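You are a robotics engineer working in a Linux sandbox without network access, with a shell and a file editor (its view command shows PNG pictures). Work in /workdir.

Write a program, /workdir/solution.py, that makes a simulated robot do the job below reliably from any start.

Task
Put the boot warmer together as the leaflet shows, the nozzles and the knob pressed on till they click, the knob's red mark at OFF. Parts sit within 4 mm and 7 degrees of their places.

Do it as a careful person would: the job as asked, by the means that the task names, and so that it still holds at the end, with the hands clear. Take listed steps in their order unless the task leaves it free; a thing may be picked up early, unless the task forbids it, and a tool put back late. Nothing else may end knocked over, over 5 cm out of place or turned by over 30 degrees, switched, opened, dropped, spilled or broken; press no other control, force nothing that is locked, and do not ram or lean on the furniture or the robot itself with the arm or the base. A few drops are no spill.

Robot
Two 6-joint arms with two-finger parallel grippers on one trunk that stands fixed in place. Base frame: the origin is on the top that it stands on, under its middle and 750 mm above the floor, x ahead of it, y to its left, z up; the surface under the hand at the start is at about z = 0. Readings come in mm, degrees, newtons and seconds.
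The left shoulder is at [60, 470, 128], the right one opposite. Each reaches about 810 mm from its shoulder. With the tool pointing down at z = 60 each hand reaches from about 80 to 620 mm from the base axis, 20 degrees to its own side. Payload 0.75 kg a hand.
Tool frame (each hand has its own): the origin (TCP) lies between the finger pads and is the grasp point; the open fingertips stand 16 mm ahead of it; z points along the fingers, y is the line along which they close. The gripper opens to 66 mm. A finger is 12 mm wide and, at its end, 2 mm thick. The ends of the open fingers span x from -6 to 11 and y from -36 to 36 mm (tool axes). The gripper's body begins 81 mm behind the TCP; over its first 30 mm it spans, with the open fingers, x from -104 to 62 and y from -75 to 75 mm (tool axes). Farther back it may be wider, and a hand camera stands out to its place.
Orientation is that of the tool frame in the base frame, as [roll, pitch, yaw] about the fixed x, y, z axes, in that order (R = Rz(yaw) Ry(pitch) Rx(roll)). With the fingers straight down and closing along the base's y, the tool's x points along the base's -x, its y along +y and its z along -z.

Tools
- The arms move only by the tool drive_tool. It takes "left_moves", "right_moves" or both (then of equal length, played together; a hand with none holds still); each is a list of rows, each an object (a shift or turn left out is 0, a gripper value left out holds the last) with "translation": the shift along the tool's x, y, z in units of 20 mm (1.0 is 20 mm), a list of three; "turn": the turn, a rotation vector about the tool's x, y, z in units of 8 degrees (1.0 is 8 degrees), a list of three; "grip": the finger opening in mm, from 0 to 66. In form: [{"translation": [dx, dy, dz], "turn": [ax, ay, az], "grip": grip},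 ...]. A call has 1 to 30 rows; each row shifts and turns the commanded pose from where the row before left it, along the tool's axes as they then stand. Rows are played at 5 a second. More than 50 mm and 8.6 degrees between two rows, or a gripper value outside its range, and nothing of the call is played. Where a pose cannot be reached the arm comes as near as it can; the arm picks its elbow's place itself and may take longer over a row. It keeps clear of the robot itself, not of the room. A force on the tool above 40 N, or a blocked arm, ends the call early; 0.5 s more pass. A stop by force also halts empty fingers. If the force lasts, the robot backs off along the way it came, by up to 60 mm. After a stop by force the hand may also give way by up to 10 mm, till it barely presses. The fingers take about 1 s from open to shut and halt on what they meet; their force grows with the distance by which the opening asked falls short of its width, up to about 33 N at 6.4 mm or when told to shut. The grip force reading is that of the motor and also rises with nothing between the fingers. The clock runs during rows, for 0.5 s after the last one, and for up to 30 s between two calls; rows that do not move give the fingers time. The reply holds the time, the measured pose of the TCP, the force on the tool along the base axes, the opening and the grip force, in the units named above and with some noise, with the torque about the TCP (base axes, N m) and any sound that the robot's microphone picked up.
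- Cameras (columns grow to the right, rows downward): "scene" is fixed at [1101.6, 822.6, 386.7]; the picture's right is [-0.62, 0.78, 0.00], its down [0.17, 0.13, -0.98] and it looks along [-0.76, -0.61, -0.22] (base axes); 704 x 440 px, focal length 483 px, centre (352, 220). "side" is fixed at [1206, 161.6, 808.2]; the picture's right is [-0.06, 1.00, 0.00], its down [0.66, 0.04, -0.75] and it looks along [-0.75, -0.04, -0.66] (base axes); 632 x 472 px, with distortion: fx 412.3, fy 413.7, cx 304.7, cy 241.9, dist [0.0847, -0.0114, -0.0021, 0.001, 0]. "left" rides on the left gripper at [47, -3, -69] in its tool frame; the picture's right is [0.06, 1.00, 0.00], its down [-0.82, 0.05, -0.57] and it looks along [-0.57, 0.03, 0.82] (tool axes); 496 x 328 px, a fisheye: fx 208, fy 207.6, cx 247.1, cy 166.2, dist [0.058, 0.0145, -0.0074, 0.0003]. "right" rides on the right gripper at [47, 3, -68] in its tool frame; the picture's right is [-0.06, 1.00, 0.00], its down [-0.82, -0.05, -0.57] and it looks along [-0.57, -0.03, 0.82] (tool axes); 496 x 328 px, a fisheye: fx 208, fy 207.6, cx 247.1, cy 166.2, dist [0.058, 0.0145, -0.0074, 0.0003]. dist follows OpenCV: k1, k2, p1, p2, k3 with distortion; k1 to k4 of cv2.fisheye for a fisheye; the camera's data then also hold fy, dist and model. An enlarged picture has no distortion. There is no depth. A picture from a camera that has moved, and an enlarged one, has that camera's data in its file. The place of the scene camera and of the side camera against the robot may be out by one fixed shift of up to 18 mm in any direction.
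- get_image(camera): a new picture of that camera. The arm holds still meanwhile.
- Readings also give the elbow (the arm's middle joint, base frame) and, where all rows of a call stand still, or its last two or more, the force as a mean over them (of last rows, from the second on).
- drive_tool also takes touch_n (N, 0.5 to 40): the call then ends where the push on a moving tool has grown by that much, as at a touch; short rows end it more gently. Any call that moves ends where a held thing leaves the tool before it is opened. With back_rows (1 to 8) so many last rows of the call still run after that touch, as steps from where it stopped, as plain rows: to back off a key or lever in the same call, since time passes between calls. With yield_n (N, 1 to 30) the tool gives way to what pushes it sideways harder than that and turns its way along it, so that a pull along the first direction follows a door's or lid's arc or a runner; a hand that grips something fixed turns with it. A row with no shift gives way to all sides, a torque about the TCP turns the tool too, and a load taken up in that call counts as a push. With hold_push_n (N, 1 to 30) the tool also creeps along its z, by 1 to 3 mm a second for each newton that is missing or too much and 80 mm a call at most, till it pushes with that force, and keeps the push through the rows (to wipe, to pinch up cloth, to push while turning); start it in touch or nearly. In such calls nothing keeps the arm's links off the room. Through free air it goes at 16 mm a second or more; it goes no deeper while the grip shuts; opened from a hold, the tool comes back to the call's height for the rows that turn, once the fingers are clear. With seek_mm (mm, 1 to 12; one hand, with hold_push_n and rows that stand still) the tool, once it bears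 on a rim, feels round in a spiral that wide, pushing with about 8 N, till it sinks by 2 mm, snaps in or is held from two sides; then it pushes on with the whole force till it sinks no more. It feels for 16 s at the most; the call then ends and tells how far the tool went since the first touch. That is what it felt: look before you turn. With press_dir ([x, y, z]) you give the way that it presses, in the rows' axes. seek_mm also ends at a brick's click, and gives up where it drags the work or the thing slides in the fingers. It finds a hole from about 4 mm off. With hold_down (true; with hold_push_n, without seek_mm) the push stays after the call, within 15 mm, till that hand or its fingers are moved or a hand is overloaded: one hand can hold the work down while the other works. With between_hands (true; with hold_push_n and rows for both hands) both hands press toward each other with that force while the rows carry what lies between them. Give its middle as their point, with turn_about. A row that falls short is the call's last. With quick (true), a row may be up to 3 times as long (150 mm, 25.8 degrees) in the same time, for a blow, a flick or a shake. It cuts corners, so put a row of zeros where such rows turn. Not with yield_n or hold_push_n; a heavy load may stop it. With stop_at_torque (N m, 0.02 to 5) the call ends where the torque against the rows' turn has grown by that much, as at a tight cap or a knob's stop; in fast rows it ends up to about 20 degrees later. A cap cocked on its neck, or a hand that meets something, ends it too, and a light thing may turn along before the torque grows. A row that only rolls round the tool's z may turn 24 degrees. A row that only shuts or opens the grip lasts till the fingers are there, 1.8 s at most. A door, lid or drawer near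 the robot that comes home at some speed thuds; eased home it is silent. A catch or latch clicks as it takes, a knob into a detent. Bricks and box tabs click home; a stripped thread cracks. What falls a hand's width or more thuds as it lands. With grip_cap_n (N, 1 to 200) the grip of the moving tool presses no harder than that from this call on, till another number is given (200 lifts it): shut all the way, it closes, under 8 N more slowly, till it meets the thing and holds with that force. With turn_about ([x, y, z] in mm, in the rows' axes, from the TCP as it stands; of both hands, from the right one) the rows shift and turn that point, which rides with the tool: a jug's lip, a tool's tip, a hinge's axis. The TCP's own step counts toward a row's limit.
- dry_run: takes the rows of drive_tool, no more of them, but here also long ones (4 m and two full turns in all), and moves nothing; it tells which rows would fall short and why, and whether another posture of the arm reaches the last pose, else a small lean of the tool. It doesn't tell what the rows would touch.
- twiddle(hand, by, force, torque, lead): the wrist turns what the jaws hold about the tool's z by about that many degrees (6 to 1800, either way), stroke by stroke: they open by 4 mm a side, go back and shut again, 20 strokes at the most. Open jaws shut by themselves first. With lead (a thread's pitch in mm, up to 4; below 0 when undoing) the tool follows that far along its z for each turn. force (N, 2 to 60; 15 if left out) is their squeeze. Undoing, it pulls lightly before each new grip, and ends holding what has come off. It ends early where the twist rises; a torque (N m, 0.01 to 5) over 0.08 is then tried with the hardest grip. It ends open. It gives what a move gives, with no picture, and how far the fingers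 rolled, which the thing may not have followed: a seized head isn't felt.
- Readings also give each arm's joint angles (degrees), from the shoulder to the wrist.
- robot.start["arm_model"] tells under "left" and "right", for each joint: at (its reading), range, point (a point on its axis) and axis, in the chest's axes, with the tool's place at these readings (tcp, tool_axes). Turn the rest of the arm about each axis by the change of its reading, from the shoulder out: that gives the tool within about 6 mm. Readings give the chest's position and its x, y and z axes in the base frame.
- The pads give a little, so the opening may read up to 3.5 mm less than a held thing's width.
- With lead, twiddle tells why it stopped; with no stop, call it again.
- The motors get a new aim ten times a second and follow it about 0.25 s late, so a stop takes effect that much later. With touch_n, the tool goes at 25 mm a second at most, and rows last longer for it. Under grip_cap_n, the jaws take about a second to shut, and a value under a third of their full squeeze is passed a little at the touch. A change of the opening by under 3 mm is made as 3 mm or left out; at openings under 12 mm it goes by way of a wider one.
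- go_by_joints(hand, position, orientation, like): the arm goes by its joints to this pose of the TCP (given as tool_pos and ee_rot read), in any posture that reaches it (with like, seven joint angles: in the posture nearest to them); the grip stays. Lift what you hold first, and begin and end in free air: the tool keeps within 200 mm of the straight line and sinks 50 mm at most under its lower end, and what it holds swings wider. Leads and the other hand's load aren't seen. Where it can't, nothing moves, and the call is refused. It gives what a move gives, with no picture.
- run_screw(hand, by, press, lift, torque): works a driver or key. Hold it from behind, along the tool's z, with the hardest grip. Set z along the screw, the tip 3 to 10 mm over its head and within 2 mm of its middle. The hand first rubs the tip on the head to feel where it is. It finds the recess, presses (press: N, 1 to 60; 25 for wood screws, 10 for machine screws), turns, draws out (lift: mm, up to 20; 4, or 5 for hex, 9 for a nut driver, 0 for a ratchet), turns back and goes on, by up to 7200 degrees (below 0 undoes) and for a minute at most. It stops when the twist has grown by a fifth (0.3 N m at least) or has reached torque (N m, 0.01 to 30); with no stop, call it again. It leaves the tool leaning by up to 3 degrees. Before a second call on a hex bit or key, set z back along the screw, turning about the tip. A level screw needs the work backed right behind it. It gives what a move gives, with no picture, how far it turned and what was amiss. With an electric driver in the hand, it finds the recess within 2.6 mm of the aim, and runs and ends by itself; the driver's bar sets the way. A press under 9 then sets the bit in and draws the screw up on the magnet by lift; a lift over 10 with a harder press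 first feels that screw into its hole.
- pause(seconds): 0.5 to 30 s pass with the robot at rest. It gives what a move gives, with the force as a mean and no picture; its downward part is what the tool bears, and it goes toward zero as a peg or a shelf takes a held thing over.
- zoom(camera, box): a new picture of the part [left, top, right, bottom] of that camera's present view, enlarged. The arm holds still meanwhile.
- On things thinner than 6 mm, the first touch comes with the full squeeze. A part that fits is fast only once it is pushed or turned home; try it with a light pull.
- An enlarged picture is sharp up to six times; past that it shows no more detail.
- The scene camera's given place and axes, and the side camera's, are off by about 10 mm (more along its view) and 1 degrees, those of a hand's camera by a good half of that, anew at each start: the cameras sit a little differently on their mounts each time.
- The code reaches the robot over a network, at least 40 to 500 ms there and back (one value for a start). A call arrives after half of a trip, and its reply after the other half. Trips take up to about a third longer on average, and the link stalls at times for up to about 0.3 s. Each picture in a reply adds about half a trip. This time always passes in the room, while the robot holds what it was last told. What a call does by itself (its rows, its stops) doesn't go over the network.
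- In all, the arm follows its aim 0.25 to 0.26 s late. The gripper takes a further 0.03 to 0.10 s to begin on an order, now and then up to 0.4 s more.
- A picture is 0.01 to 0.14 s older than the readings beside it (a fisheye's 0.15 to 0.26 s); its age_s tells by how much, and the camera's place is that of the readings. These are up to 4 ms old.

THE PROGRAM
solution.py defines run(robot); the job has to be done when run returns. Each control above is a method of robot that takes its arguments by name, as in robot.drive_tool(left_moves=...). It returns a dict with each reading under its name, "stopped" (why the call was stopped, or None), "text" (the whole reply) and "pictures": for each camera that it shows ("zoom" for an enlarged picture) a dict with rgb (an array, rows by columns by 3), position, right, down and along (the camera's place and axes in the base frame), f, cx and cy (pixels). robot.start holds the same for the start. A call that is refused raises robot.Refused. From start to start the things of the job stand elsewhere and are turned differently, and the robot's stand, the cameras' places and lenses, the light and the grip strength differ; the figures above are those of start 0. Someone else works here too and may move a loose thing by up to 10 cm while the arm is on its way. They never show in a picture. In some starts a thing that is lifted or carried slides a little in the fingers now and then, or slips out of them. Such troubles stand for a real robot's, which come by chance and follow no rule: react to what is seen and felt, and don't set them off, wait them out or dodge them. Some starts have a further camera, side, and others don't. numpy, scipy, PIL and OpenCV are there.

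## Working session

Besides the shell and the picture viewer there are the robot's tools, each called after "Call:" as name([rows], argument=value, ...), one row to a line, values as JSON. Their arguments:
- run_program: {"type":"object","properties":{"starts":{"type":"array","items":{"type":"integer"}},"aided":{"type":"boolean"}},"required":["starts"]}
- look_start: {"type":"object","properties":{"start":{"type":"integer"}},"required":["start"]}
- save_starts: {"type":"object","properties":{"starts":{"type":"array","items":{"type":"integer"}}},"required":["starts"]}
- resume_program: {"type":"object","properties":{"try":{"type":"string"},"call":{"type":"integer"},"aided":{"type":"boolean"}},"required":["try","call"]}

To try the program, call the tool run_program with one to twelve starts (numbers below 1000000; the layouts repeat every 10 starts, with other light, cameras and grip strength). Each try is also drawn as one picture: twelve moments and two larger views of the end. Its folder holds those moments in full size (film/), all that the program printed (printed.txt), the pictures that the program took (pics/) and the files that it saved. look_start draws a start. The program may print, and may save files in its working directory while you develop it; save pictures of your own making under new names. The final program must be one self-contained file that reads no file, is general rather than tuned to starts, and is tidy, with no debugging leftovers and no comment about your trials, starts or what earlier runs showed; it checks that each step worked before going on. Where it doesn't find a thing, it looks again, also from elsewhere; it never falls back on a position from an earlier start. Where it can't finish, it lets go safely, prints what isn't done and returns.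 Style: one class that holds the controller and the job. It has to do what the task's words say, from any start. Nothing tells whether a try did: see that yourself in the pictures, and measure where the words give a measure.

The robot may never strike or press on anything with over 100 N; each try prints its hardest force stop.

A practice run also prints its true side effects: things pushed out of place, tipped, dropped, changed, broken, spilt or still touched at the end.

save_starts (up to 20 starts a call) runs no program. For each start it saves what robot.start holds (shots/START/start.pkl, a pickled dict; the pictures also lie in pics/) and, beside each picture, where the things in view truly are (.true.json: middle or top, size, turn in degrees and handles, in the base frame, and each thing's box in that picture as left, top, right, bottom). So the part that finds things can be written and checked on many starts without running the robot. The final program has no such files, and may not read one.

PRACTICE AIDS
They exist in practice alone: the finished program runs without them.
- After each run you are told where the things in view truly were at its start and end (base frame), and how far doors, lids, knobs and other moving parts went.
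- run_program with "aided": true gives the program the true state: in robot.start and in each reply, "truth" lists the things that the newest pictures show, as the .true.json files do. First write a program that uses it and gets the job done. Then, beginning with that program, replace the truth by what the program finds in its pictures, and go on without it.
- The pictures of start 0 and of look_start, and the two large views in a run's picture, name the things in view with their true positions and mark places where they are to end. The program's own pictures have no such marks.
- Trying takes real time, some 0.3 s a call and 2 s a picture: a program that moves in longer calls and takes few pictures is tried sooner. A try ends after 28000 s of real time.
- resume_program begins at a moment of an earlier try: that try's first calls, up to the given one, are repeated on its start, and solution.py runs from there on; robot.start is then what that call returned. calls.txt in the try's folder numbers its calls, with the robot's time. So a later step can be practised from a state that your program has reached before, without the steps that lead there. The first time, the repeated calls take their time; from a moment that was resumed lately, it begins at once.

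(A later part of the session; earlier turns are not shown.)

```bash
cd /workdir && cat src/m_job.py
```

```text
# ---------------------------------------------------------------- the controller and the job

class Trouble(Exception):
    """A step did not go as planned."""


WORKPLACE = np.array([420.0, 0.0, 30.0])
UNKNOWN_TOP = hull(corners((170, 1200), (-900, 380), (0, 270)))
ROBOT_STAND = [hull(rings([(46, 0), (46, 1000)], 12))] + \
    [hull(rings([(115, 0), (115, 30), (70, 110)], 8, (60, y, 0))) for y in (-470, 470)]
KEEP_OUT = ROBOT_STAND + [hull(corners((-700, -210), (-900, 900), (0, 480)))] + \
    [hull(corners((-300, 1200), (720 * side, 1400 * side), (0, 480))) for side in (-1, 1)]
FAR_SIDE = hull(corners((170, 1200), (430, 900), (0, 140)))
NEAR_PLACES = corners(np.arange(-530, 460, 10), np.arange(-170, 310, 10), (0,))
ALL_PLACES = corners(np.arange(-690, 690, 10), np.arange(-170, 620, 10), (0,))
SEARCH_ROUNDS = [[(-280, 10, 20), (230, 10, 20), (0, 130, 20)],
                 [(-480, 80, 20), (-250, 300, 20), (280, 380, 20), (480, 120, 20)],
                 [(-300, 150, 20), (-100, -100, 20), (150, -80, 20), (350, 220, 20), (50, 500, 20)]]
ASIDE = [pose(about(2, yaw * DEG), (x, y, 0)) for x in (20, 55) for y in (185, 215) for yaw in (-12, 3, 18)]
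SNAP, HARDEST_PUSH = "snap", 30
FOUND = 0.37
MOST_STEPS, MOST_SETBACKS = 60, 6
PARKED = np.array([0, -22, 85, 0, 85, 0]) * DEG


class BootWarmerJob:
    def __init__(self, robot):
        self.robot, self.reply, self.lenses = robot, robot.start, robot.start["pictures"]
        self.rng = np.random.default_rng(0)
        self.arms = [self.new_arm(side) for side in ("left", "right")]
        self.fixed = {name: np.eye(4) for name in self.lenses if name not in ("left", "right")}
        self.base = self.board = self.leaflet = self.leaflet_home = None
        self.parts, self.sightings = [], []
        self.surveyed, self.setbacks, self.focus, self.mark_error = False, 0, WORKPLACE, 0.0

    # ------------------------------------------------------------ moving

    def new_arm(self, side):
        arm = Record(side=side, offsets=np.zeros(6), lens=np.eye(4), play=np.ones(6), held=None, grasp=None,
                     shoulder=np.add(self.reply["chest position"], self.reply["arm_model"][side]["point"][1]))
        self.read(arm)
        arm.aim = arm.read + friction(arm.shoulder, arm.read)[0]
        arm.mount = inverse(tool_pose(arm.shoulder, arm.read)) @ camera_pose(self.lenses[side])
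        return arm

    def read(self, arm):
        """Takes the arm's state from the last reply; the tool's position refines the rounded joint readings."""
        joints = np.delete(self.reply[arm.side + "_joint angles"], 2) * JOINT_SIGNS[arm.side] * DEG
        miss = self.reply[arm.side + "_tool_pos"] - tool_pose(arm.shoulder, joints)[:3, 3]
        arm.read = joints + np.linalg.pinv(jacobian(arm.shoulder, joints)[:3]) @ miss
        arm.opening = self.reply[arm.side + "_opening"]
        arm.force = np.array(self.reply[arm.side + "_wrist_force"])

    def joints(self, arm):
        return arm.read + arm.offsets

    def tool(self, arm):
        return tool_pose(arm.shoulder, self.joints(arm))

    def send(self, arm, aims, grip=None, **options):
        """Sends the motors' aims as rows, and returns what the robot told. A stop is trouble."""
        rows, told, last = [], "", arm.aim
        for aim in aims:
            whole = gap(*tool_pose(arm.shoulder, np.array([last, aim])))
            count = int(max(np.linalg.norm(whole[:3]) / 40, np.linalg.norm(whole[3:]) / (7 * DEG))) + 1
            poses = tool_pose(arm.shoulder, np.linspace(last, aim, count + 1))
            for step in inverse(poses[:-1]) @ poses[1:]:
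                rows.append({"translation": (step[:3, 3] / 20).tolist(),
                             "turn": (turn_of(step[:3, :3]) / (8 * DEG)).tolist()})
            last = aim
        if grip is not None:
            rows[0]["grip"] = float(np.clip(grip, 0, OPEN))
        for first in range(0, len(rows), 30):
            self.reply = self.robot.drive_tool(**{arm.side + "_moves": rows[first:first + 30]}, **options)
            told += self.reply["text"]
            self.read(arm)
            if self.reply["stopped"]:
                arm.aim, self.focus = arm.read, np.clip(self.tool(arm)[:3, 3], (150, -250, 30), (700, 300, 30))
                raise Trouble(self.reply["stopped"])
        arm.aim = last
        return told

    def follow(self, arm, path, grip=None, free=True):
        """Drives along true joint angles. Each joint's aim leads by what its friction costs, and at the end
        returns to where the joint does not creep. In free air, the outcome corrects the record of the aim."""
        start = arm.read
        path = np.vstack([start, path - arm.offsets, path[-1] - arm.offsets])
        sag, slack = np.moveaxis([friction(arm.shoulder, q) for q in path], 1, 0)
        slack, way = slack * arm.play, np.zeros(path.shape)
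        for k in range(len(path) - 1):
            step = path[k + 1] - path[k]
            way[k:] = np.where(abs(step) > 1e-6, np.sign(step), way[k])
        told = self.send(arm, np.vstack([path + sag + way * slack, path[-1] + sag[-1]]), grip)
        if free:
            arm.aim = np.where(abs(path[-1] - start) > slack[-1], arm.read + sag[-1], arm.aim)
        return told

    def feel_play(self, arm):
        """Measures the width of each joint's friction band by rocking the arm a little."""
        middle, lags = arm.aim, []
        for way in (-1, 1, -1, 1):
            self.send(arm, np.linspace(arm.aim, middle + way * ROCKING, 5)[1:])
            lags.append(way * np.sign(ROCKING) * (arm.aim - arm.read))
        sag, slack = friction(arm.shoulder, arm.read)
        arm.play = np.clip(np.mean(lags, axis=0) / slack, 0.4, 2.5)
        self.send(arm, [arm.aim - np.sign(ROCKING) * slack * arm.play])
        arm.aim = arm.read + sag

    def glide(self, arm, goal, step=7.0, grip=None, free=True):
        """Moves the tool to a pose on a straight line."""
        here = self.tool(arm)
        change = gap(here, goal)
        count = int((np.linalg.norm(change[:3]) + 150 * np.linalg.norm(change[3:])) / step) + 1
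        path = posture(arm.shoulder, twist(np.outer(np.arange(1, count + 1) / count, change), here[:3, 3]) @ here)
        if leeway(path).min() < min(-6, leeway(self.joints(arm)) - 1):
            raise Trouble("the %s hand cannot reach along that line" % arm.side)
        return self.follow(arm, path, grip, free)

    def settle(self, arm, goal, across=0.6, along=2.0, point=np.zeros(3)):
        """Corrects the tool's pose till a point that rides with it is within these level and upright limits.

        A joint can't make a step much smaller than its friction band, so other joints take such steps over."""
        limits = spread_of((across, across, along), 0.9)
        for _ in range(6):
            here, q = self.tool(arm), self.joints(arm)
            miss = gap(here @ shift(point), goal @ shift(point)) / limits
            if np.linalg.norm(miss) < 1:
                return
            if np.linalg.norm(gap(here, goal)[:3]) > 8:
                self.glide(arm, goal)
                continue
            rates = jacobian(arm.shoulder, q)
            rates[:3] += np.cross(rates[3:].T, here[:3, :3] @ point).T
            least, used = 0.3 * friction(arm.shoulder, q)[1] * arm.play, np.ones(6, bool)
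            while used.any():
                usable = rates * used * least / limits[:, None]
                steps = np.linalg.solve(usable.T @ usable + 0.0005 * np.eye(6), usable.T @ miss)
                if abs(steps[used]).min() >= 1:
                    break
                used[np.where(used, abs(steps), np.inf).argmin()] = False
            else:
                return
            self.follow(arm, (q + steps * least)[None])

    def rise(self, arm):
        """Opens the hand, tips the arm back till it is above anything on the table, and swings it in if need be."""
        path = self.joints(arm) - np.outer(np.arange(1, 16), (0, 2.5 * DEG, 0, 0, 0, 0))
        path = path[:(tool_pose(arm.shoulder, path)[:, 2, 3] < 330).sum() + 1]
        ahead = path[-1] * (path[-1, 0] * arm.shoulder[1] < 0, 1, 1, 1, 1, 1)
        self.follow(arm, np.vstack([path, between(path[-1], ahead, 24, True)]), OPEN)

    def furniture(self):
        return [t for t in (self.base, self.board, self.leaflet) if t]

    def solids_but(self, *left_out):
        return solids_of(t for t in self.furniture() + self.parts if not among(t, left_out))

    def obstacles(self, arm):
        other = self.arms[arm is self.arms[0]]
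        return self.solids_but(arm.held) + KEEP_OUT + ([] if self.surveyed else [UNKNOWN_TOP]) + \
            arm_solids(other.shoulder, self.joints(other), other.opening)

    def skin(self, arm):
        if arm.held is None:
            return hand_skin(arm.opening)
        return np.vstack([hand_skin(arm.opening), carry(arm.grasp, arm.held.model.skin)])

    def go(self, arm, goal, grip=None):
        """Takes the arm to a posture by a way that is clear of everything known."""
        skin = self.skin(arm) if grip is None else np.vstack([self.skin(arm), hand_skin(grip)])
        for margin in (30, 16):
            way = find_route(arm.shoulder, self.joints(arm), goal, skin, self.obstacles(arm), margin)
            if way is not None:
                return self.follow(arm, np.vstack([between(a, b, 24, True) for a, b in zip(way, way[1:])]), grip)
        raise Trouble("no clear way for the %s arm" % arm.side)

    def park(self, arm):
        if travel(self.joints(arm), PARKED) > 80:
            self.go(arm, PARKED)

    def call_up(self, arm):
        """Makes way for an arm by parking the other one."""
        self.park(self.arms[arm is self.arms[0]])

    # ------------------------------------------------------------ looking

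    def look(self, camera, point, radius):
        """An enlarged view of the ball of this radius around the point, or None if the camera can't show it."""
        lens, own = self.lenses[camera], next((arm for arm in self.arms if arm.side == camera), None)
        if own:
            read = tool_pose(own.shoulder, own.read)
            correction = self.tool(own) @ own.lens @ inverse(read)
            eye = correction @ read @ own.mount
        else:
            correction = self.fixed[camera]
            eye = correction @ camera_pose(lens)
        ray = carry(inverse(eye), [point])[0]
        size = np.array(lens["rgb"].shape[1::-1])
        middle, half = lens_pixel(lens, ray), max(8.0, lens["f"] * np.arctan2(radius, np.linalg.norm(ray)))
        low, high = np.maximum(middle - half, 0).astype(int), np.minimum(middle + half, size).astype(int)
        if ray[2] <= 0 or (high - low).min() < min(half, size[1]) / 2:
            return None
        picture = self.robot.zoom(camera=camera, box=[*low.tolist(), *high.tolist()])["pictures"]["zoom"]
        blockers = [s for arm in self.arms for s in
                    (arm_solids(arm.shoulder, self.joints(arm), arm.opening)[-2 if arm is own else 0:])]
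        view = make_view(picture, correction, blockers)
        view.camera, view.arm = camera, own
        if own:
            view.joints, view.mount = own.read, inverse(read) @ view.read
        return view

    def viewpoint(self, arm, point, distance, earlier=()):
        """A posture from which the hand's camera sees the point, as unlike the earlier views as may be."""
        count = 1500
        heading, tilt, roll, stretch = self.rng.uniform((-np.pi, 0, -np.pi, 1), (np.pi, 48 * DEG, np.pi, 1.7),
                                                        (count, 4)).T
        sight = pointing(heading, tilt, roll)
        axes = sight @ about(1, SIGHT)
        eyes = point - sight[..., 2] * (distance * stretch)[:, None]
        q = posture(arm.shoulder, pose(axes, eyes - axes @ LENS))
        merit = -60 * stretch - 0.3 * tilt / DEG - 0.015 * travel(q, self.joints(arm))
        if earlier:
            directions = unit(point - np.array([view.pose[:3, 3] for view in earlier]))
            merit += np.minimum(np.arccos((sight[..., 2] @ directions.T).max(1).clip(-1, 1)) / DEG, 35)
        own = [view.joints for view in earlier if view.arm is arm]
        if own:
            merit += 0.3 * np.minimum(abs(q[:, None] - own)[..., 3:], 50 * DEG).sum(2).min(1) / DEG
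        solids = self.obstacles(arm)
        screens = solids_of(t for t in self.furniture() if clearance(solids_of([t]), np.array([point]))[0] > 0)
        for k in [k for k in np.argsort(-merit) if leeway(q[k]) > 6][:200]:
            if arm_room(arm.shoulder, q[k], self.skin(arm), solids) > 32 and \
                    not hidden(screens, np.array([point]), eyes[k])[0]:
                return q[k]
        return None

    def look_from_elsewhere(self, arm, point, distance, earlier=()):
        """Moves the hand's camera to a new viewpoint and returns its wide view, or None if there is none."""
        q = self.viewpoint(arm, point, distance, earlier)
        if q is None:
            return None
        self.call_up(arm)
        self.go(arm, q)
        tool = self.tool(arm)
        return self.look(arm.side, carry(tool, [LENS + about(1, -SIGHT) @ (0, 0, 100)])[0], 55)

    # ------------------------------------------------------------ calibration

    def register(self, views, things, frame, spread, blurs=(10, 5, 2.5), needed=0.5, points=50):
        """Corrects the pose of one camera's views by the known things in them, or returns None if they don't fit."""
        fit = full_fit(views, things, frame, spread, self.solids_but(*things), blurs)
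        for view in views:
            view.maps.clear()
        if fit.score < needed or fit.count < points:
            return None
        for view in views:
            view.pose = inverse(fit.motion) @ view.pose
        return fit

    def sight_base(self, view, shifts, turns):
        """Keeps a hand's view of the base for the calibration, if it shows the base well."""
        spread = spread_of(shifts, turns)
        fit = self.register([view], [self.base, self.board], view.pose, spread)
        if fit:
            view.anchor = inverse(self.base.pose) @ view.pose
            view.doubt = spread[:, None] * inverse(fit.sureness) * spread
            self.sightings.append(view)

    def sight_fingers(self, arm, views):
        """Finds the camera's place on the hand from views of the open fingers."""
        views = [Record(**{**vars(view), "blockers": [], "pose": arm.lens @ view.mount}) for view in views]
        view, spread = views[0], spread_of(7, 0.6)
        fit = full_fit(views, [thing(fingers_model(OPEN))], view.pose, spread, blurs=(16, 8, 4, 2.5))
        view.pose = inverse(fit.motion) @ view.pose
        view.doubt, view.anchor = spread[:, None] * inverse(fit.sureness) * spread, None
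        for used in views:
            used.maps.clear()
        if fit.score > 0.4:
            self.sightings = [s for s in self.sightings if s.arm is not arm or s.anchor is not None] + [view]
            arm.lens = view.pose @ inverse(view.mount)

    def calibrate(self):
        """Fits both arms' joint offsets, their cameras' mounts and the base's pose to all sightings."""
        spread = np.r_[np.tile(np.r_[np.array([1.2, 0.6, 0.6, 2, 2, 3]) * DEG, spread_of(8, 0.6)], 2), 50, 50, 0.2]
        floors = [np.diag(spread_of(0.3, 0.1) ** 2), np.diag(spread_of(0.7, 0.15) ** 2)]
        weights = [np.linalg.cholesky(inverse(view.doubt + floors[view.anchor is not None])).T
                   for view in self.sightings]
        base = self.base.pose

        def apply(x):
            x = x * spread
            for arm, own in zip(self.arms, x[:24].reshape(2, 12)):
                arm.offsets, arm.lens = own[:6], twist(own[6:], LENS)
            return base @ pose(about(2, x[26]), (x[24], x[25], 0))

        def misfit(x):
            where, out = apply(x), [x]
            for view, weight in zip(self.sightings, weights):
                expected, found = view.arm.lens @ view.mount, view.pose
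                if view.anchor is not None:
                    expected, found = self.expected_pose(view), where @ view.anchor
                out.append(weight @ gap(np.eye(4), inverse(found) @ expected))
            return np.concatenate(out)

        change = apply(least_squares(misfit, np.zeros(27), loss="soft_l1", f_scale=2.0).x) @ inverse(base)
        for t in self.furniture() + self.parts:
            t.pose = change @ t.pose
        self.fixed = {name: change @ correction for name, correction in self.fixed.items()}
        for view in self.sightings:
            if view.anchor is not None:
                view.pose = self.base.pose @ view.anchor

    def expected_pose(self, view):
        """Where the calibration says that a hand's camera was for a view."""
        return tool_pose(view.arm.shoulder, view.joints + view.arm.offsets) @ view.arm.lens @ view.mount

    def find_base(self, arm):
        """Looks down on the workplace, from one viewpoint after another, till the base is recognised."""
        views = []
        for attempt in range(6):
            point = WORKPLACE + min(attempt, 2) * self.rng.uniform(-80, 80, 3) * (1, 1, 0)
            view = self.look_from_elsewhere(arm, point, 400, views)
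            if view is None:
                continue
            views.append(view)
            found = []
            for at in sweep([view], BASE, BOARD_TOP, WORKPLACE, 6):
                fit = full_fit([view], [thing(BASE, at)], at, spread_of(10, (3, 3, 4)))
                found.append((fit.score * min(1, fit.count / 120), fit.motion @ at))
            score, at = max(found, key=lambda f: f[0], default=(0, None))
            if score > 0.55:
                level = pose(about(2, np.arctan2(at[1, 0], at[0, 0])), (at[0, 3], at[1, 3], BOARD_TOP))
                view.pose = level @ inverse(at) @ view.pose
                self.base, self.board = thing(BASE, level), thing(BOARD, level @ BOARD_FROM_BASE)
                self.sight_base(view, 5, 1)
                return view
        raise Trouble("the warmer's base was not found")

    def get_bearings(self):
        """Finds the base, calibrates arms and cameras on it, and returns the views of the whole workplace."""
        for arm in self.arms:
            self.rise(arm)
        views = []
        for arm in self.arms:
            self.call_up(arm)
            fingers = [self.look(arm.side, self.tool(arm)[:3, 3], 50)]
            self.sight_fingers(arm, fingers)
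            if self.base is None:
                views.append(self.find_base(arm))
            ends = sorted(carry(self.base.pose, [(-270, 10, 20), (230, 10, 20)]),
                          key=lambda end: np.linalg.norm(end - arm.shoulder))
            middle = carry(self.base.pose, [(0, 20, 50)])[0]
            for k, point in enumerate([middle, ends[0], ends[0], middle, ends[0], middle]):
                view = self.look_from_elsewhere(arm, point, 380, views)
                if view is not None:
                    views.append(view)
                    self.sight_base(view, *((10, 3) if k < 2 else (5, 1)))
                    if k in (1, 4):
                        fingers.append(self.look(arm.side, self.tool(arm)[:3, 3], 50))
                        self.sight_fingers(arm, fingers)
                    self.calibrate()
                    if k == 0:
                        self.feel_play(arm)
        self.park(self.arms[1])
        self.board.pose = fine_fit(views, [self.board], self.board.pose, level_spread(4),
                                   solids_of([self.base])).motion @ self.board.pose
        return views
```

```bash
cd /workdir && cat src/p_work.py
```

```text
    # ------------------------------------------------------------ handling

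    def grip(self, arm, opening):
        return self.send(arm, [arm.aim], opening)

    def close_gently(self, arm):
        """Shuts the fingers slowly and lightly, so that nothing is flicked away, and then squeezes."""
        for _ in range(4):
            before = arm.opening
            self.send(arm, [arm.aim] * 5, 0, grip_cap_n=6)
            self.note("soft", text=(arm.opening, self.reply[arm.side + "_grasp_force"]))
            if arm.opening > before - 1:
                break
        self.send(arm, [arm.aim] * 4, 0, grip_cap_n=200)
        self.note("firm", text=(arm.opening, self.reply[arm.side + "_grasp_force"]))

    def close_view(self, arm, part):
        view = self.look(arm.side, middle_of(part), max(45.0, 0.7 * part.model.length))
        if view is None:
            raise Trouble("the %s is out of the hand camera's sight" % part.model.name)
        return view

    def held_view(self, arm):
        return self.close_view(arm, thing(arm.held.model, self.tool(arm) @ arm.grasp))

    def come_up(self, way):
        """Brings the open hand before a part and finds the part's place anew. Returns where the tool is to go."""
        arm, part, hold = way.arm, way.part, way.holds[0]
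        self.focus = middle_of(part)
        self.call_up(arm)
        self.go(arm, posture(arm.shoulder, part.pose @ hold @ shift(-STANDOFF * UP)), way.opening)
        view = self.close_view(arm, part)
        fit = refit([view], part, resting_spread(part, 4), self.solids_but(part, self.board), (24, 12, 6, 3))
        self.note("pick", [view], thing(part.model, fit.pose), fit)
        if fit.score < FOUND:
            raise Trouble("the %s is no longer where it was" % part.model.name)
        part.pose = fit.pose
        if part.model is KNOB:
            part.pose = part.pose @ pose(about(2, mark_angle([view], part, [])[0]))
        return fit.pose @ hold

    def pick(self, way):
        """Comes up to a part, grips it and lifts it."""
        arm, part, goal = way.arm, way.part, self.come_up(way)
        self.glide(arm, goal @ shift(-25 * UP))
        self.settle(arm, goal @ shift(-25 * UP), 1.2)
        self.glide(arm, goal, 5)
        self.settle(arm, goal, 1.5, 1.5)
        self.close_gently(arm)
        aim = aim_of(way.holds[0])
        self.note("grip", goal=goal, arm=arm, grasp=np.eye(4))
        if arm.opening < 0.6 * width_at(part.model, aim[2]):
            raise Trouble("the fingers did not close on the %s" % part.model.name)
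        grasp = inverse(self.tool(arm)) @ part.pose
        grasp[1, 3] -= carry(grasp, [aim])[0, 1]
        skew = turn_of(swing(grasp[:3, 2], unit(grasp[:3, 2] * (1, 0, 1))))
        shares = (1, 0.5, 0) if np.linalg.norm(skew) > 8 * DEG else (1,)
        grasps = [twist(np.r_[0, 0, 0, share * skew], carry(grasp, [aim])[0]) @ grasp for share in shares]
        arm.held, arm.grasp = part, grasps[0]
        self.glide(arm, shift(LIFT * UP) @ self.tool(arm), 5)
        if not self.check_hold(arm, self.held_view(arm), grasps, FOUND):
            raise Trouble("the %s is not in the hand as it should be" % part.model.name)

    def check_hold(self, arm, view, grasps, needed=0.53):
        """Finds in the hand's picture how the part lies between the fingers, and tells whether that was plain.

        It starts from these guesses. A fit that may stray far from them has to be much better to be believed."""
        part, frame, fits = arm.held, self.tool(arm), []
        for spread, doubt in ((spread_of((3, 1, 3), (2, 5, 2)), 0), (spread_of((7, 1.5, 7), (4, 16, 4)), 0.14)):
            for grasp in grasps:
                fit = full_fit([view], [thing(part.model, frame @ grasp)], frame, spread, (), (24, 12, 6, 3))
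                fit.pose, fit.merit = fit.motion @ frame @ grasp, fit.score - doubt
                fits.append(fit)
            fit = max(fits, key=lambda fit: fit.merit)
            if fit.score > 0.65:
                break
        self.note("hold", [view], thing(part.model, fit.pose), fit)
        part.pose = fit.pose if fit.score > needed else frame @ arm.grasp
        if part.model is KNOB and fit.score > needed:
            part.pose = part.pose @ pose(about(2, mark_angle([view], part, [])[0]))
        arm.grasp = inverse(frame) @ part.pose
        return fit.score > needed

    def let_go(self, arm, opening):
        """Opens the fingers and draws the hand back."""
        self.grip(arm, opening)
        arm.held = None
        self.glide(arm, self.tool(arm) @ shift(-STANDOFF * UP))

    def set_down(self, arm, ways=()):
        """Puts the held part on a free spot, out of these ways."""
        part, rest = arm.held, self.find_rest(arm, ways)
        self.note("rest", text=(middle_of(thing(part.model, rest)), rest[:3, 2]))
        self.go(arm, posture(arm.shoulder, shift(30 * UP) @ rest @ inverse(arm.grasp)))
        self.check_hold(arm, self.held_view(arm), [arm.grasp])
        goal = rest @ inverse(arm.grasp)
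        self.glide(arm, shift(15 * UP) @ goal)
        self.glide(arm, goal, 2.5, free=False)
        if self.tool(arm)[2, 3] > goal[2, 3] + 8:
            raise Trouble("the %s met something on its way down" % part.model.name)
        self.press(arm, goal, 3)
        part.pose, part.price = rest, part.price + 2
        self.let_go(arm, spread_for(part.model))
        fit = refit([self.close_view(arm, part)], part, resting_spread(part, 4), self.solids_but(part, self.board),
                    (24, 12, 6, 3))
        self.note("rested", fit=fit)
        if fit.score < FOUND:
            raise Trouble("the %s did not stay where it was set down" % part.model.name)
        part.pose = fit.pose

    def move_leaflet(self, goals, ways=()):
        """Carries the leaflet by its top edge to the goal at which it hinders these ways least."""
        leaflet, slide = self.leaflet, self.find_slide(goals, ways)
        leaflet.price += 3
        if slide.merit < -25:
            raise Trouble("the leaflet cannot be moved")
        arm, goal = slide.arm, leaflet.pose @ slide.hold
        self.note("slide", text=(slide.merit, slide.path[-1][:2, 3], turn_of(slide.path[-1][:3, :3]) / DEG))
        self.call_up(arm)
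        self.go(arm, posture(arm.shoulder, goal @ shift(-70 * UP)), OPEN)
        self.glide(arm, goal)
        self.settle(arm, goal, 2, 2)
        self.grip(arm, 0)
        if not 1 < arm.opening < 8:
            raise Trouble("the fingers did not close on the leaflet")
        arm.held, arm.grasp = leaflet, inverse(slide.hold)
        stops = posture(arm.shoulder, np.vstack([shift(25 * UP)[None] @ goal, slide.path[1:-1] @ slide.hold,
                                                 shift(25 * UP)[None] @ slide.path[-1] @ slide.hold]))
        self.follow(arm, np.vstack([between(a, b, 8) for a, b in zip([self.joints(arm), *stops], stops)]))
        self.stand_leaflet(arm)
        views = [self.look(camera, leaflet.pose[:3, 3] + 120 * UP, 280) for camera in self.fixed]
        self.track(leaflet, [view for view in views if view])

    def stand_leaflet(self, arm):
        """Lowers the held leaflet onto the table where it is, and lets go."""
        here = self.tool(arm) @ arm.grasp
        self.leaflet.pose = pose(about(2, np.arctan2(here[1, 0], here[0, 0])), here[:3, 3] * (1, 1, 0))
        self.glide(arm, shift(-2 * UP) @ self.leaflet.pose @ inverse(arm.grasp), 3, free=False)
        self.let_go(arm, OPEN)

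    # ------------------------------------------------------------ putting a part on

    def sight_seat(self, arm, seat):
        """Measures, with all cameras that can see it, how the held part has to be guided to meet its seat.

        Returns the part's pose in the tool's frame, corrected for the arm's error, or None if it can't be made out."""
        part, mouth = arm.held, seat_pose(seat) @ shift(seat.depth * UP)
        view = self.look(arm.side, mouth[:3, 3] + 22 * UP, 75)
        if view:
            self.check_hold(arm, view, [arm.grasp])
        fit = view and self.register([view], [seat.host], mouth, spread_of(3, 0.5), (24, 12, 6, 3), 0.4, 30)
        if not fit:
            self.note("unseen")
            return None
        part.pose = inverse(fit.motion) @ part.pose
        self.note("hand", [view], part, fit, seat)
        views = [view]
        for camera in self.fixed:
            view = self.look(camera, mouth[:3, 3] + 20 * UP, 70)
            if view and self.register([view], [seat.host], mouth, spread_of(1.5, 0.05), (6, 3)):
                views.append(view)
        fit = fine_fit(views, [part], part.pose, spread_of(1.5, (1.5, 1.5, 0.01)), self.solids_but(part))
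        part.pose = fit.motion @ part.pose
        self.note("joint", views, part, fit, seat)
        return inverse(self.tool(arm)) @ part.pose if fit.score > (0.3 if part.model is KNOB else 0.38) else None

    def push(self, arm, goal, forces):
        """Presses straight down, with one force after another, on whatever keeps the tool from the goal."""
        q = posture(arm.shoulder, goal)
        yielding = -jacobian(arm.shoulder, q)[2] / STIFFNESS
        return self.send(arm, q - arm.offsets + friction(arm.shoulder, q)[0] + np.outer(forces, yielding))

    def press(self, arm, goal, most):
        """Presses harder and harder, up to the most or till the fingers slide, and tells whether something snapped."""
        snapped = False
        for force in np.linspace(0, most, int(most / 4) + 2)[1:]:
            told = self.push(arm, goal, [force - 2, force, force])
            self.note("push %d" % force, goal=goal, arm=arm, grasp=np.eye(4), told=told)
            snapped = SNAP in told
            if snapped or self.tool(arm)[2, 3] < goal[2, 3] - 5:
                break
        return SNAP in self.push(arm, self.tool(arm), [force / 2, 0, 0]) or snapped

    def lower_into(self, arm, seat, target):
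        """Lines the held part up over its seat and lowers it. Returns the tool's goal, or None if it won't go in."""
        part = arm.held
        self.glide(arm, shift((seat.depth + 12) * UP) @ target @ inverse(arm.grasp))
        for height in (6, 3):
            grasp = self.sight_seat(arm, seat)
            if grasp is None:
                return None
            goal = target @ inverse(grasp)
            self.settle(arm, shift((seat.depth + height) * UP) @ goal, 0.5, 1.5, grasp[:3, 3])
        self.note("above", goal=goal, arm=arm, grasp=grasp)
        told = self.glide(arm, shift(max(0, seat.depth - 14) * UP) @ goal, 2, free=False)
        self.note("entry", goal=goal, arm=arm, grasp=grasp, told=told)
        if self.tool(arm)[2, 3] - goal[2, 3] > seat.depth - 3.5:
            return None
        told += self.glide(arm, goal, 2.5, free=False)
        part.snapped = self.press(arm, goal, 7) or SNAP in told
        return goal if part.snapped or self.tool(arm)[2, 3] - goal[2, 3] < (10 if part.model.clicks else 5) else None

    def put_on(self, arm, seat):
        """Brings the held part over its seat, lowers it into place, presses it home and checks that it sits.

        If the part won't go in, the hand tries again from another side where it can."""
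        part, model = arm.held, arm.held.model
        targets = seat_pose(seat) @ AZIMUTHS[:1 if model is KNOB else None]
        merits = ease(arm.shoulder, targets @ inverse(arm.grasp), spread_for(model), self.scene(part, seat))
        if not np.isfinite(merits.max()):
            raise Trouble("the hand cannot put the %s on as it holds it" % model.name)
        for _ in range(4):
            target = targets[merits.argmax()]
            self.go(arm, posture(arm.shoulder, shift((seat.depth + 30) * UP) @ target @ inverse(arm.grasp)))
            goal = self.lower_into(arm, seat, target)
            if goal is not None:
                break
            self.glide(arm, shift((seat.depth + 25) * UP) @ target @ inverse(arm.grasp), 4)
            merits -= 2 * np.exp(-np.linalg.norm(targets[:, :3, 0] - target[:3, 0], axis=1) / 0.3)
        else:
            raise Trouble("the %s does not go into its place" % model.name)
        part.pose, part.seat, self.focus = target, seat, target[:3, 3]
        if model.clicks and not part.snapped:
            part.snapped = self.press(arm, goal, HARDEST_PUSH)
        self.let_go(arm, spread_for(model))
        view = self.sits(part, (arm.side, *self.fixed) if model is KNOB else (*self.fixed, arm.side))
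        if not view:
            raise Trouble("the %s is not to be seen in its place" % model.name)
        if model is KNOB:
            self.mark_error = mark_angle([view], view.part, [])[0]
            self.note("mark", text=self.mark_error / DEG)

    def press_home(self, part):
        """Presses with the shut fingers on the top of a part that has not yet clicked."""
        way = self.best_arm(part, part.seat, [(part.pose, self.scene(part, part.seat))],
                            partial(best_hold, choices=pressing_holds(part.model), keyed=False), [40])
        if not np.isfinite(way.merit):
            raise Trouble("no hand can press on the %s" % part.model.name)
        arm, goal = way.arm, self.come_up(way)
        self.glide(arm, shift(10 * UP) @ goal, grip=0)
        self.settle(arm, shift(5 * UP) @ goal, 1, 2)
        part.pose = seat_pose(part.seat)
        goal[2, 3] = part.pose[2, 3] + way.holds[0][2, 3]
        part.snapped = SNAP in self.glide(arm, goal, 2.5, free=False) or self.press(arm, goal, HARDEST_PUSH + 3)
        self.glide(arm, shift(LIFT * UP) @ self.tool(arm))
        if not part.snapped:
            raise Trouble("the %s did not click" % part.model.name)

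    def sits(self, part, cameras):
        """The first view from these cameras that shows a part in its seat, if any does."""
        nominal = thing(part.model, seat_pose(part.seat))
        for camera in cameras:
            view = self.look(camera, middle_of(nominal), max(60.0, 0.7 * part.model.length))
            if view:
                fit = refit([view], nominal, spread_of(2, (1.5, 1.5, 0.01)), self.solids_but(part), (12, 6, 3))
                self.note("seated", [view], thing(part.model, fit.pose), fit, part.seat)
                if fit.score > 0.5 and fit.count > 30:
                    view.part = thing(part.model, fit.pose)
                    return view
        return None

    # ------------------------------------------------------------ the job

    def advance(self, model):
        """Puts on the next part of a kind, or moves one thing that has to be moved or made safe before that."""
        if not any(part.model is model for part in self.loose()):
            raise Trouble("a %s was not found" % model.name)
        ways = [self.plan_rescue(model) or self.plan(model)]
        while True:
            way = ways[-1]
            self.note("plan", way=way)
            if not np.isfinite(way.merit):
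                way.part.price += 10
                raise Trouble("no hand can take the %s" % way.part.model.name)
            blockers = blockers_of(way)
            if among(self.leaflet, blockers):
                return self.move_leaflet(ASIDE + [self.leaflet_home], ways)
            if not blockers:
                break
            ways.append(self.best_pinch(blockers[0], [other.part for other in ways]))
        self.pick(way)
        if way.seat:
            self.put_on(way.arm, way.seat)
            self.setbacks = 0
        else:
            self.set_down(way.arm, ways[:-1])

    def free_hands(self):
        """Puts down what a hand still holds and takes both arms out of the way."""
        for arm in self.arms:
            if arm.held:
                self.grip(arm, 0)
                arm.held = arm.held if arm.opening > 1 else None
            if arm.held is self.leaflet and arm.held:
                self.stand_leaflet(arm)
            elif arm.held and not arm.held.seat:
                self.glide(arm, shift(LIFT * UP) @ self.tool(arm))
                self.set_down(arm)
            elif arm_room(arm.shoulder, self.joints(arm), hand_skin(arm.opening), self.solids_but()) < 20:
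                self.let_go(arm, min(OPEN, max(arm.opening + 16, 50)))
        for arm in self.arms:
            self.park(arm)

    def work(self):
        """Works through the leaflet's steps. After a setback, and at the end, it looks at everything again."""
        in_doubt = bool(self.missing())
        for _ in range(MOST_STEPS):
            try:
                if in_doubt:
                    self.free_hands()
                    self.take_stock()
                    in_doubt = False
                unclicked = [part for part in self.parts if part.seat and part.model.clicks and not part.snapped]
                if unclicked:
                    self.press_home(unclicked[0])
                elif self.undone():
                    self.advance(self.undone()[0])
                    in_doubt = not self.undone()
                else:
                    return
            except (Trouble, self.robot.Refused) as trouble:
                print("setback:", trouble)
                self.note("TROUBLE", text=trouble)
                self.setbacks += 1
                if self.setbacks > MOST_SETBACKS:
                    return
                in_doubt = True

    def tidy_up(self):
        """Frees the hands, stands the leaflet back where it was and parks the arms."""
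        self.free_hands()
        if distance(self.leaflet.pose, self.leaflet_home) > 20:
            self.move_leaflet([self.leaflet_home])
            self.free_hands()
        if distance(self.leaflet.pose, self.leaflet_home) > 30:
            raise Trouble("the leaflet is not back in its place")

    def persist(self, step):
        """Tries a step a few times, and tells whether it came off."""
        for _ in range(4):
            try:
                step()
                return True
            except (Trouble, self.robot.Refused) as trouble:
                print("setback:", trouble)
                self.note("TROUBLE", text=trouble)
        return False

    def faults(self):
        """What is not as the leaflet shows it."""
        faults = ["a %s is not put on" % model.name for model in self.undone()]
        for part in self.parts:
            if part.seat and part.model.clicks and not part.snapped:
                faults.append("the %s has not clicked" % part.model.name)
            if part.seat and part.model is KNOB and abs(self.mark_error) > 7 * DEG:
                faults.append("the knob's mark is %.0f degrees from OFF" % abs(self.mark_error / DEG))
        return faults

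    def do(self):
        faults = []
        if self.persist(self.survey):
            self.work()
            if not self.persist(self.tidy_up):
                faults.append("the leaflet or a hand is not back in its place")
        faults += self.faults()
        print("not done: " + "; ".join(faults) if faults else "done: the boot warmer is put together")


def run(robot):
    BootWarmerJob(robot).do()
```

```bash
cd /workdir && cat src/n_survey.py src/o_plan.py
```

```text
    # ------------------------------------------------------------ finding things

    def floor(self, places):
        """The height of what things rest on at these places (x, y)."""
        return sum(height * (clearance(solids_of([t])[:1], np.c_[places, np.full(len(places), z)], 1.0) < 0)
                   for t, z, height in ((self.board, 4, BOARD_TOP), (self.base, BOARD_TOP + BASE_TOP - 1, BASE_TOP)))

    def fixed_views(self, camera, points=((-230, 20, 50), (200, 20, 50))):
        """A fixed camera's views round points in the base's frame; by default, of the two halves of the workplace."""
        views = [self.look(camera, point, 240) for point in carry(self.base.pose, points)]
        return [view for view in views if view]

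    def align_fixed(self, camera, views, spread, blurs, needed):
        """Corrects a fixed camera's pose by all that is known, and tells whether that fitted."""
        things = [t for t in self.furniture() + self.parts if t is not self.leaflet]
        fit = views and self.register(views, things, self.base.pose, spread, blurs, needed)
        if fit:
            self.fixed[camera] = inverse(fit.motion) @ self.fixed[camera]
        return bool(fit)

    def find_leaflet(self, wide, views):
        behind = carry(self.base.pose, [(0, 300, 100)])[0]
        for _ in range(4):
            found = [(0, None)]
            for at in sweep(wide, LEAFLET, 0, behind, 8):
                fit = full_fit(wide + views, [thing(LEAFLET, at)], at, level_spread(12), solids_of([self.base]))
                found.append((fit.score * min(1, fit.count / 200), fit.motion @ at))
            score, at = max(found, key=lambda f: f[0])
            if score > 0.56:
                self.leaflet = thing(LEAFLET, at)
                return
            view = self.look_from_elsewhere(self.arms[1], behind, 450, wide)
            wide = wide + [view] if view else wide
        raise Trouble("the leaflet was not found")

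    def missing(self):
        return without(KIT, [part.model for part in self.parts])

    def weigh(self, views, part, reach, record=None):
        """Fits a resting part to the views, in place of its earlier record, and notes how well they bear it out."""
        others = self.solids_but(record, self.board)
        fit = refit(views, part, resting_spread(part, reach), others)
        part.pose = fit.pose
        part.merit = fit.score + likeness(views, part.model, middle_of(part)[None], part.pose[None, :3, 2], 2.5,
                                          others)[0]
        return part

    def search(self, views, places=NEAR_PLACES):
        """Looks in the views, at these places in the base's frame, for the parts whose places are not known."""
        taken, places = self.solids_but(self.board) + ROBOT_STAND, carry(self.base.pose, places)
        places[:, 2] = self.floor(places[:, :2]) + 15
        places, found = places[(clearance(taken, places) > 8) & (clearance(KEEP_OUT, places) > 25)][:, :2], []
        for model in {model.name: model for model in self.missing()}.values():
            for at in likely_poses(views, model, places, self.floor, taken):
                found.append(self.weigh(views, thing(model, at), 4))
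                if at[2, 2] < 0.5:
                    found.append(self.weigh(views, end_for_end(found[-1]), 4))
        for part in sorted(found, key=lambda part: -part.merit):
            if part.merit > 0.88 and among(part.model, self.missing()) and \
                    not clashes(part, self.solids_but(self.board) + ROBOT_STAND):
                self.parts.append(part)
                if part.model is KNOB:
                    part.pose = part.pose @ pose(about(2, mark_angle(views, part, taken)[0]))
        for view in views:
            view.maps.clear()

    def survey(self):
        """Finds the base, the leaflet and the parts, and how the cameras truly sit."""
        views, wide, halves = self.get_bearings(), [], {}
        for camera in list(self.fixed):
            own = [self.look(camera, carry(self.base.pose, [(0, 100, 50)])[0], 480)] + self.fixed_views(camera)
            if own[0] and self.align_fixed(camera, own, spread_of(22, (1, 1, 2.5)), (16, 8, 4, 2.5), 0.4):
                wide.append(own[0])
                halves[camera] = own[1:]
        self.find_leaflet(wide, views)
        self.search(views + sum(halves.values(), []))
        self.fixed = {camera: self.fixed[camera] for camera, own in halves.items()
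                      if self.align_fixed(camera, own, spread_of(3, 0.5), (5, 2.5), 0.5)}
        self.surveyed, self.leaflet_home = True, self.leaflet.pose

    def track(self, t, views, riders=()):
        """Follows a large thing, and what rides on it, in case it has been moved."""
        others = self.solids_but(t, *riders)
        fits = [full_fit(views, [t], t.pose, level_spread(3), others)]
        if fits[0].score < 0.5:
            fits.append(full_fit(views, [t], t.pose, level_spread(45), others, (24, 12, 6, 3)))
        fit = max(fits, key=lambda fit: fit.score)
        step = distance(t.pose, fit.motion @ t.pose)
        self.note("track %s %.1f" % (t.model.name, step), fit=fit)
        if fit.score > 0.45 and step > 3:
            for rider in (t, *riders):
                rider.pose = fit.motion @ rider.pose

    def look_round(self, points, earlier):
        """Hand cameras' views of some points, each from a new side."""
        views = []
        for point in points:
            arm = min(self.arms, key=lambda arm: np.linalg.norm(point - arm.shoulder))
            view = self.look_from_elsewhere(arm, point, 340, earlier + views)
            views += [view] if view else []
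        return views

    def confirm(self, views, known):
        """Keeps those of the known parts that the views bear out."""
        self.parts = known
        trials = [self.weigh(views, thing(part.model, part.pose), 3, part) for part in known]
        self.note("stock", text=[(t.model.name[:5], round(float(t.merit), 2)) for t in trials])
        self.parts = [part for part, trial in zip(known, trials) if trial.merit > (0.58 if part.seat else 0.88)]
        self.parts = [part for part in self.parts if not part.seat or among(part.seat.host, self.parts + [self.base])]
        for part, trial in zip(known, trials):
            part.pose = part.pose if part.seat or trial.merit <= 0.88 else trial.pose

    def take_stock(self):
        """Looks the table over again, farther and farther, till every part has been found and seen from near by."""
        known, self.surveyed, places, visited = self.parts, False, NEAR_PLACES, [self.focus]
        views = [view for camera in self.fixed for view in self.fixed_views(camera)]
        rounds = [[self.focus] * 2] + [carry(self.base.pose, points) for points in SEARCH_ROUNDS]
        for attempt in range(8):
            fresh = self.look_round(rounds.pop(0), views)
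            if not attempt:
                self.track(self.base, views or fresh, [part for part in known if part.seat])
                self.track(self.board, views or fresh)
                self.track(self.leaflet, views + fresh)
            for view in fresh:
                self.register([view], [self.base, self.board], view.pose, spread_of(3, 0.7))
            views += fresh
            self.confirm(views, known)
            self.search(views, places)
            if self.missing() and places is NEAR_PLACES:
                views += [view for camera in self.fixed for view in self.fixed_views(camera, SEARCH_ROUNDS[1])]
                places = ALL_PLACES
                self.search(views, places)
            news = [middle_of(part) for part in self.parts if not among(part, known) and
                    np.linalg.norm(middle_of(part) - visited, axis=1).min() > 80]
            self.note("found", text=[(p.model.name[:5], middle_of(p).round(), round(float(p.merit), 2)) for p in self.parts if not among(p, known)])
            if news:
                rounds.insert(0, news * 2)
                visited += news
            elif not (rounds and self.missing()):
                break
        self.surveyed = True

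    # ------------------------------------------------------------ planning

    def loose(self):
        return [part for part in self.parts if not part.seat]

    def undone(self):
        """The kinds of part that have yet to be put on, in the leaflet's order."""
        return without(KIT, [part.model for part in self.parts if part.seat])

    def free_seats(self, model):
        """The places that still wait for such a part: each with its pose, its host, and how deep the part goes on.

        For planning ahead, a tube that has yet to be put in counts as a host too."""
        if model is KNOB:
            seats = [Record(host=self.base, local=pose(about(2, np.pi / 2), SHAFT + (KNOB_SEAT,)),
                            depth=SHAFT_TOP - KNOB_SEAT)]
        elif not model.clicks:
            seats = [Record(host=self.base, local=shift(socket + (SOCKET_FLOOR,)), depth=SOCKET_TOP - SOCKET_FLOOR)
                     for socket in (INNER_SOCKETS if model is SHORT_TUBE else OUTER_SOCKETS)]
        else:
            tube = SHORT_TUBE if model is MITTEN_NOZZLE else LONG_TUBE
            hosts = [part for part in self.parts if part.model is tube and part.seat] + \
                [thing(tube, seat_pose(seat)) for seat in self.free_seats(tube)]
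            seats = [Record(host=host, local=shift((tube.length - SPIGOT) * UP), depth=SPIGOT) for host in hosts]
        return [seat for seat in seats if not any(
            part.seat and part.seat.host is seat.host and np.allclose(part.seat.local, seat.local)
            for part in self.parts)]

    def precarious(self):
        """The parts that lie on the board so that a shake could roll them off it."""
        def drops(part):
            ends = middle_of(part) + np.outer((-50, 0, 50), np.cross(part.pose[:3, 2], UP))
            floors = self.floor(ends[:, :2])
            return floors.min() < floors[1]

        return [part for part in self.loose() if not standing(part) and abs(part.model.lean) < 5 and drops(part)]

    def scene(self, part, seat=None, staying=None):
        """What the hand has to mind at a part's resting place, or at its seat.

        Loose things can be cleared away, except those that are staying; by default all are."""
        ground = self.base if seat else self.board
        loose = [hurdle_of(t) for t in self.loose() + [self.leaflet] if t is not part]
        for h in loose:
            h.price = np.inf if staying is None or among(h.owner, staying) else h.price
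        floor, *raised = solids_of([ground])
        fixed = raised + self.solids_but(part, ground, *[h.owner for h in loose]) + KEEP_OUT
        return Record(floor=[floor], hurdles=[hurdle(fixed, 4)] + loose)

    def best_arm(self, part, seat, stations, finder, openings, least=-np.inf):
        """The best way, with either arm, to take hold of a part. A narrower opening is liked less."""
        best = Record(merit=-np.inf, part=part, seat=seat, stations=stations)
        for opening in openings:
            cost = (openings[0] - opening) / 12
            for arm in sorted(self.arms, key=lambda arm: np.linalg.norm(arm.shoulder - middle_of(part))):
                merit, holds = finder(arm.shoulder, opening, max(least, best.merit) + cost, stations=stations)
                if holds:
                    best.merit, best.holds, best.arm, best.opening = merit - cost, holds, arm, opening
        return best

    def best_way(self, part, seat, least=-12):
        """The best way to take a part straight to a seat. After setbacks, other ways get a chance."""
        choices = [(hold, liking + self.rng.normal() * 0.2 * self.setbacks) for hold, liking in firm_holds(part.model)]
        stations = [(part.pose, self.scene(part, None, [])), (seat_pose(seat), self.scene(part, seat, []))]
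        return self.best_arm(part, seat, stations, partial(best_hold, choices=choices, keyed=part.model is KNOB),
                             [spread_for(part.model)], least)

    def best_pinch(self, part, staying=()):
        """The best way merely to lift a part."""
        scene = self.scene(part, None, staying)
        scene.hurdles += [] if standing(part) else [hurdle(solids_of([part]), 2.5)]
        room = clearance(solids_of(t for t in self.loose() if t is not part), carry(part.pose, part.model.skin)).min()
        return self.best_arm(part, None, [(part.pose, scene)],
                             partial(best_loose_hold, choices=loose_holds(part, room, self.rng)),
                             np.linspace(min(OPEN, part.model.width + 22), part.model.width + 8, 3))

    def plan(self, model):
        """Chooses the next part of a kind and its seat so that its twin can follow, or a part to set down first."""
        loose, seats = [part for part in self.loose() if part.model is model], self.free_seats(model)
        ways = [self.best_way(part, seat) for part in loose for seat in seats]
        for way in ways:
            way.outlook, was = 1.1 * way.merit, way.part.pose
            if len(loose) > 1 and len(seats) > 1 and way.merit > max(other.merit for other in ways) - 3:
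                way.part.pose, way.part.seat = seat_pose(way.seat), way.seat
                way.outlook += 9 + max(-9, self.best_way(loose[way.part is loose[0]], seats[way.seat is seats[0]],
                                                         -9).merit)
                way.part.pose, way.part.seat = was, None
        best = max(ways, key=lambda way: way.outlook)
        for part in loose if best.merit < -5 else ():
            pinch = self.best_pinch(part)
            pinch.merit -= part.price + 1
            best = max(best, pinch, key=lambda way: way.merit)
        return best

    def plan_rescue(self, model):
        """A way to take a part that might roll away while parts of another kind are put on, or None."""
        for part in self.precarious():
            if part.model is not model:
                way = self.best_way(part, self.free_seats(part.model)[0], -8)
                way = way if np.isfinite(way.merit) else self.best_pinch(part)
                if way.merit > -12:
                    way.seat = None
                    return way
        return None

    def raised(self, part):
        """All that a part must keep away from when it is set down."""
        return self.solids_but(part, self.board) + solids_of([self.board])[1:] + KEEP_OUT + [FAR_SIDE]

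    def free_spots(self, part):
        """Places (x, y) with room round them, either well on the board or well off it."""
        spots = carry(self.base.pose, corners(np.arange(-440, 361, 30), np.arange(-70, 241, 28), (0,)))[:, :2]
        around = (spots[:, None] + rings([(36, 0)], 8)[:, :2]).reshape(-1, 2)
        level = np.ptp(self.floor(around).reshape(-1, 8), axis=1) == 0
        room = clearance(self.raised(part), np.c_[spots, self.floor(spots) + 12])
        return spots[level & (room > 38)]

    def find_rest(self, arm, ways):
        """Where to set the held part down so that it is out of these ways and easy to take up again."""
        part, model = arm.held, arm.held.model
        spots, turns = self.free_spots(part), resting_turns(model, arm.grasp)
        middles = np.c_[spots, self.floor(spots)][:, None] + np.outer(lowest(model, turns[:, 2, 2]), UP)
        rests = (pose(turns, middles) @ shift(-model.length / 2 * UP)).reshape(-1, 4, 4)
        middles, opening, scene = middles.reshape(-1, 3), spread_for(model), self.scene(part)
        hopes = reach_ease(arm.shoulder, rests @ inverse(arm.grasp), opening) - \
            (1.5 if abs(model.lean) > 5 else 3) * (1 - rests[:, 2, 2]) - \
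            np.linalg.norm(middles - middle_of(part), axis=1) / 400 + \
            0.3 * self.setbacks * np.repeat(self.rng.normal(size=len(spots)), len(turns))
        for other in self.loose():
            if other is not part:
                hopes -= 4 * np.exp(-np.linalg.norm((middles - middle_of(other))[:, :2], axis=1) / 70)
        some = np.argsort(-hopes)[:500]
        some = some[np.isfinite(hopes[some])]
        points = carry(rests[some], model.skin)
        room = clearance(self.raised(part), points).min(-1)
        hopes = hopes[some] - reach_ease(arm.shoulder, rests[some] @ inverse(arm.grasp), opening) - \
            np.where(room > 14, 3 * np.exp(-room / 20), np.inf) + \
            np.concatenate([ease(arm.shoulder, rests[chunk] @ inverse(arm.grasp), opening, scene)
                            for chunk in np.array_split(some, 10)])
        best, was, seats = (-np.inf, None), part.pose, self.free_seats(model)
        for k in distinct(np.c_[middles[some], 100 * rests[some, :3, 0]], hopes, 70, 24):
            part.pose = rests[some[k]]
            hope = hopes[k] - nuisance(part, ways)
            if hope - 2 > best[0]:
                again = [self.best_way(part, seat, best[0] - hope) for seat in seats]
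                best = max(best, (hope + max(-15, *[way.merit for way in again]), part.pose), key=lambda b: b[0])
        part.pose = was
        if best[1] is None:
            raise Trouble("there is no place to set the %s down" % model.name)
        return best[1]

    def find_slide(self, goals, ways):
        """The best path for the leaflet to one of the goals, with the arm and the hold for it."""
        leaflet, best = self.leaflet, Record(merit=-np.inf)
        solids = self.solids_but(leaflet) + ROBOT_STAND
        for goal in goals:
            paths = slides(leaflet.pose, goal)
            paths = shift(np.outer([0] + [25] * 11 + [0], UP)) @ paths
            room = clearance(solids, carry(paths[:, 1:], LEAFLET.skin), 30.0).min(-1)
            costs = np.exp(-room / 6).sum(-1)
            path, cost = paths[costs.argmin()], costs.min() + min(20, nuisance(thing(LEAFLET, goal), ways))
            for arm in self.arms:
                for hold in LEAFLET.holds:
                    merit = reach_ease(arm.shoulder, path @ hold, OPEN).min() - cost
                    if merit > best.merit:
                        best = Record(merit=merit, arm=arm, hold=hold, path=path)
        return best
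```

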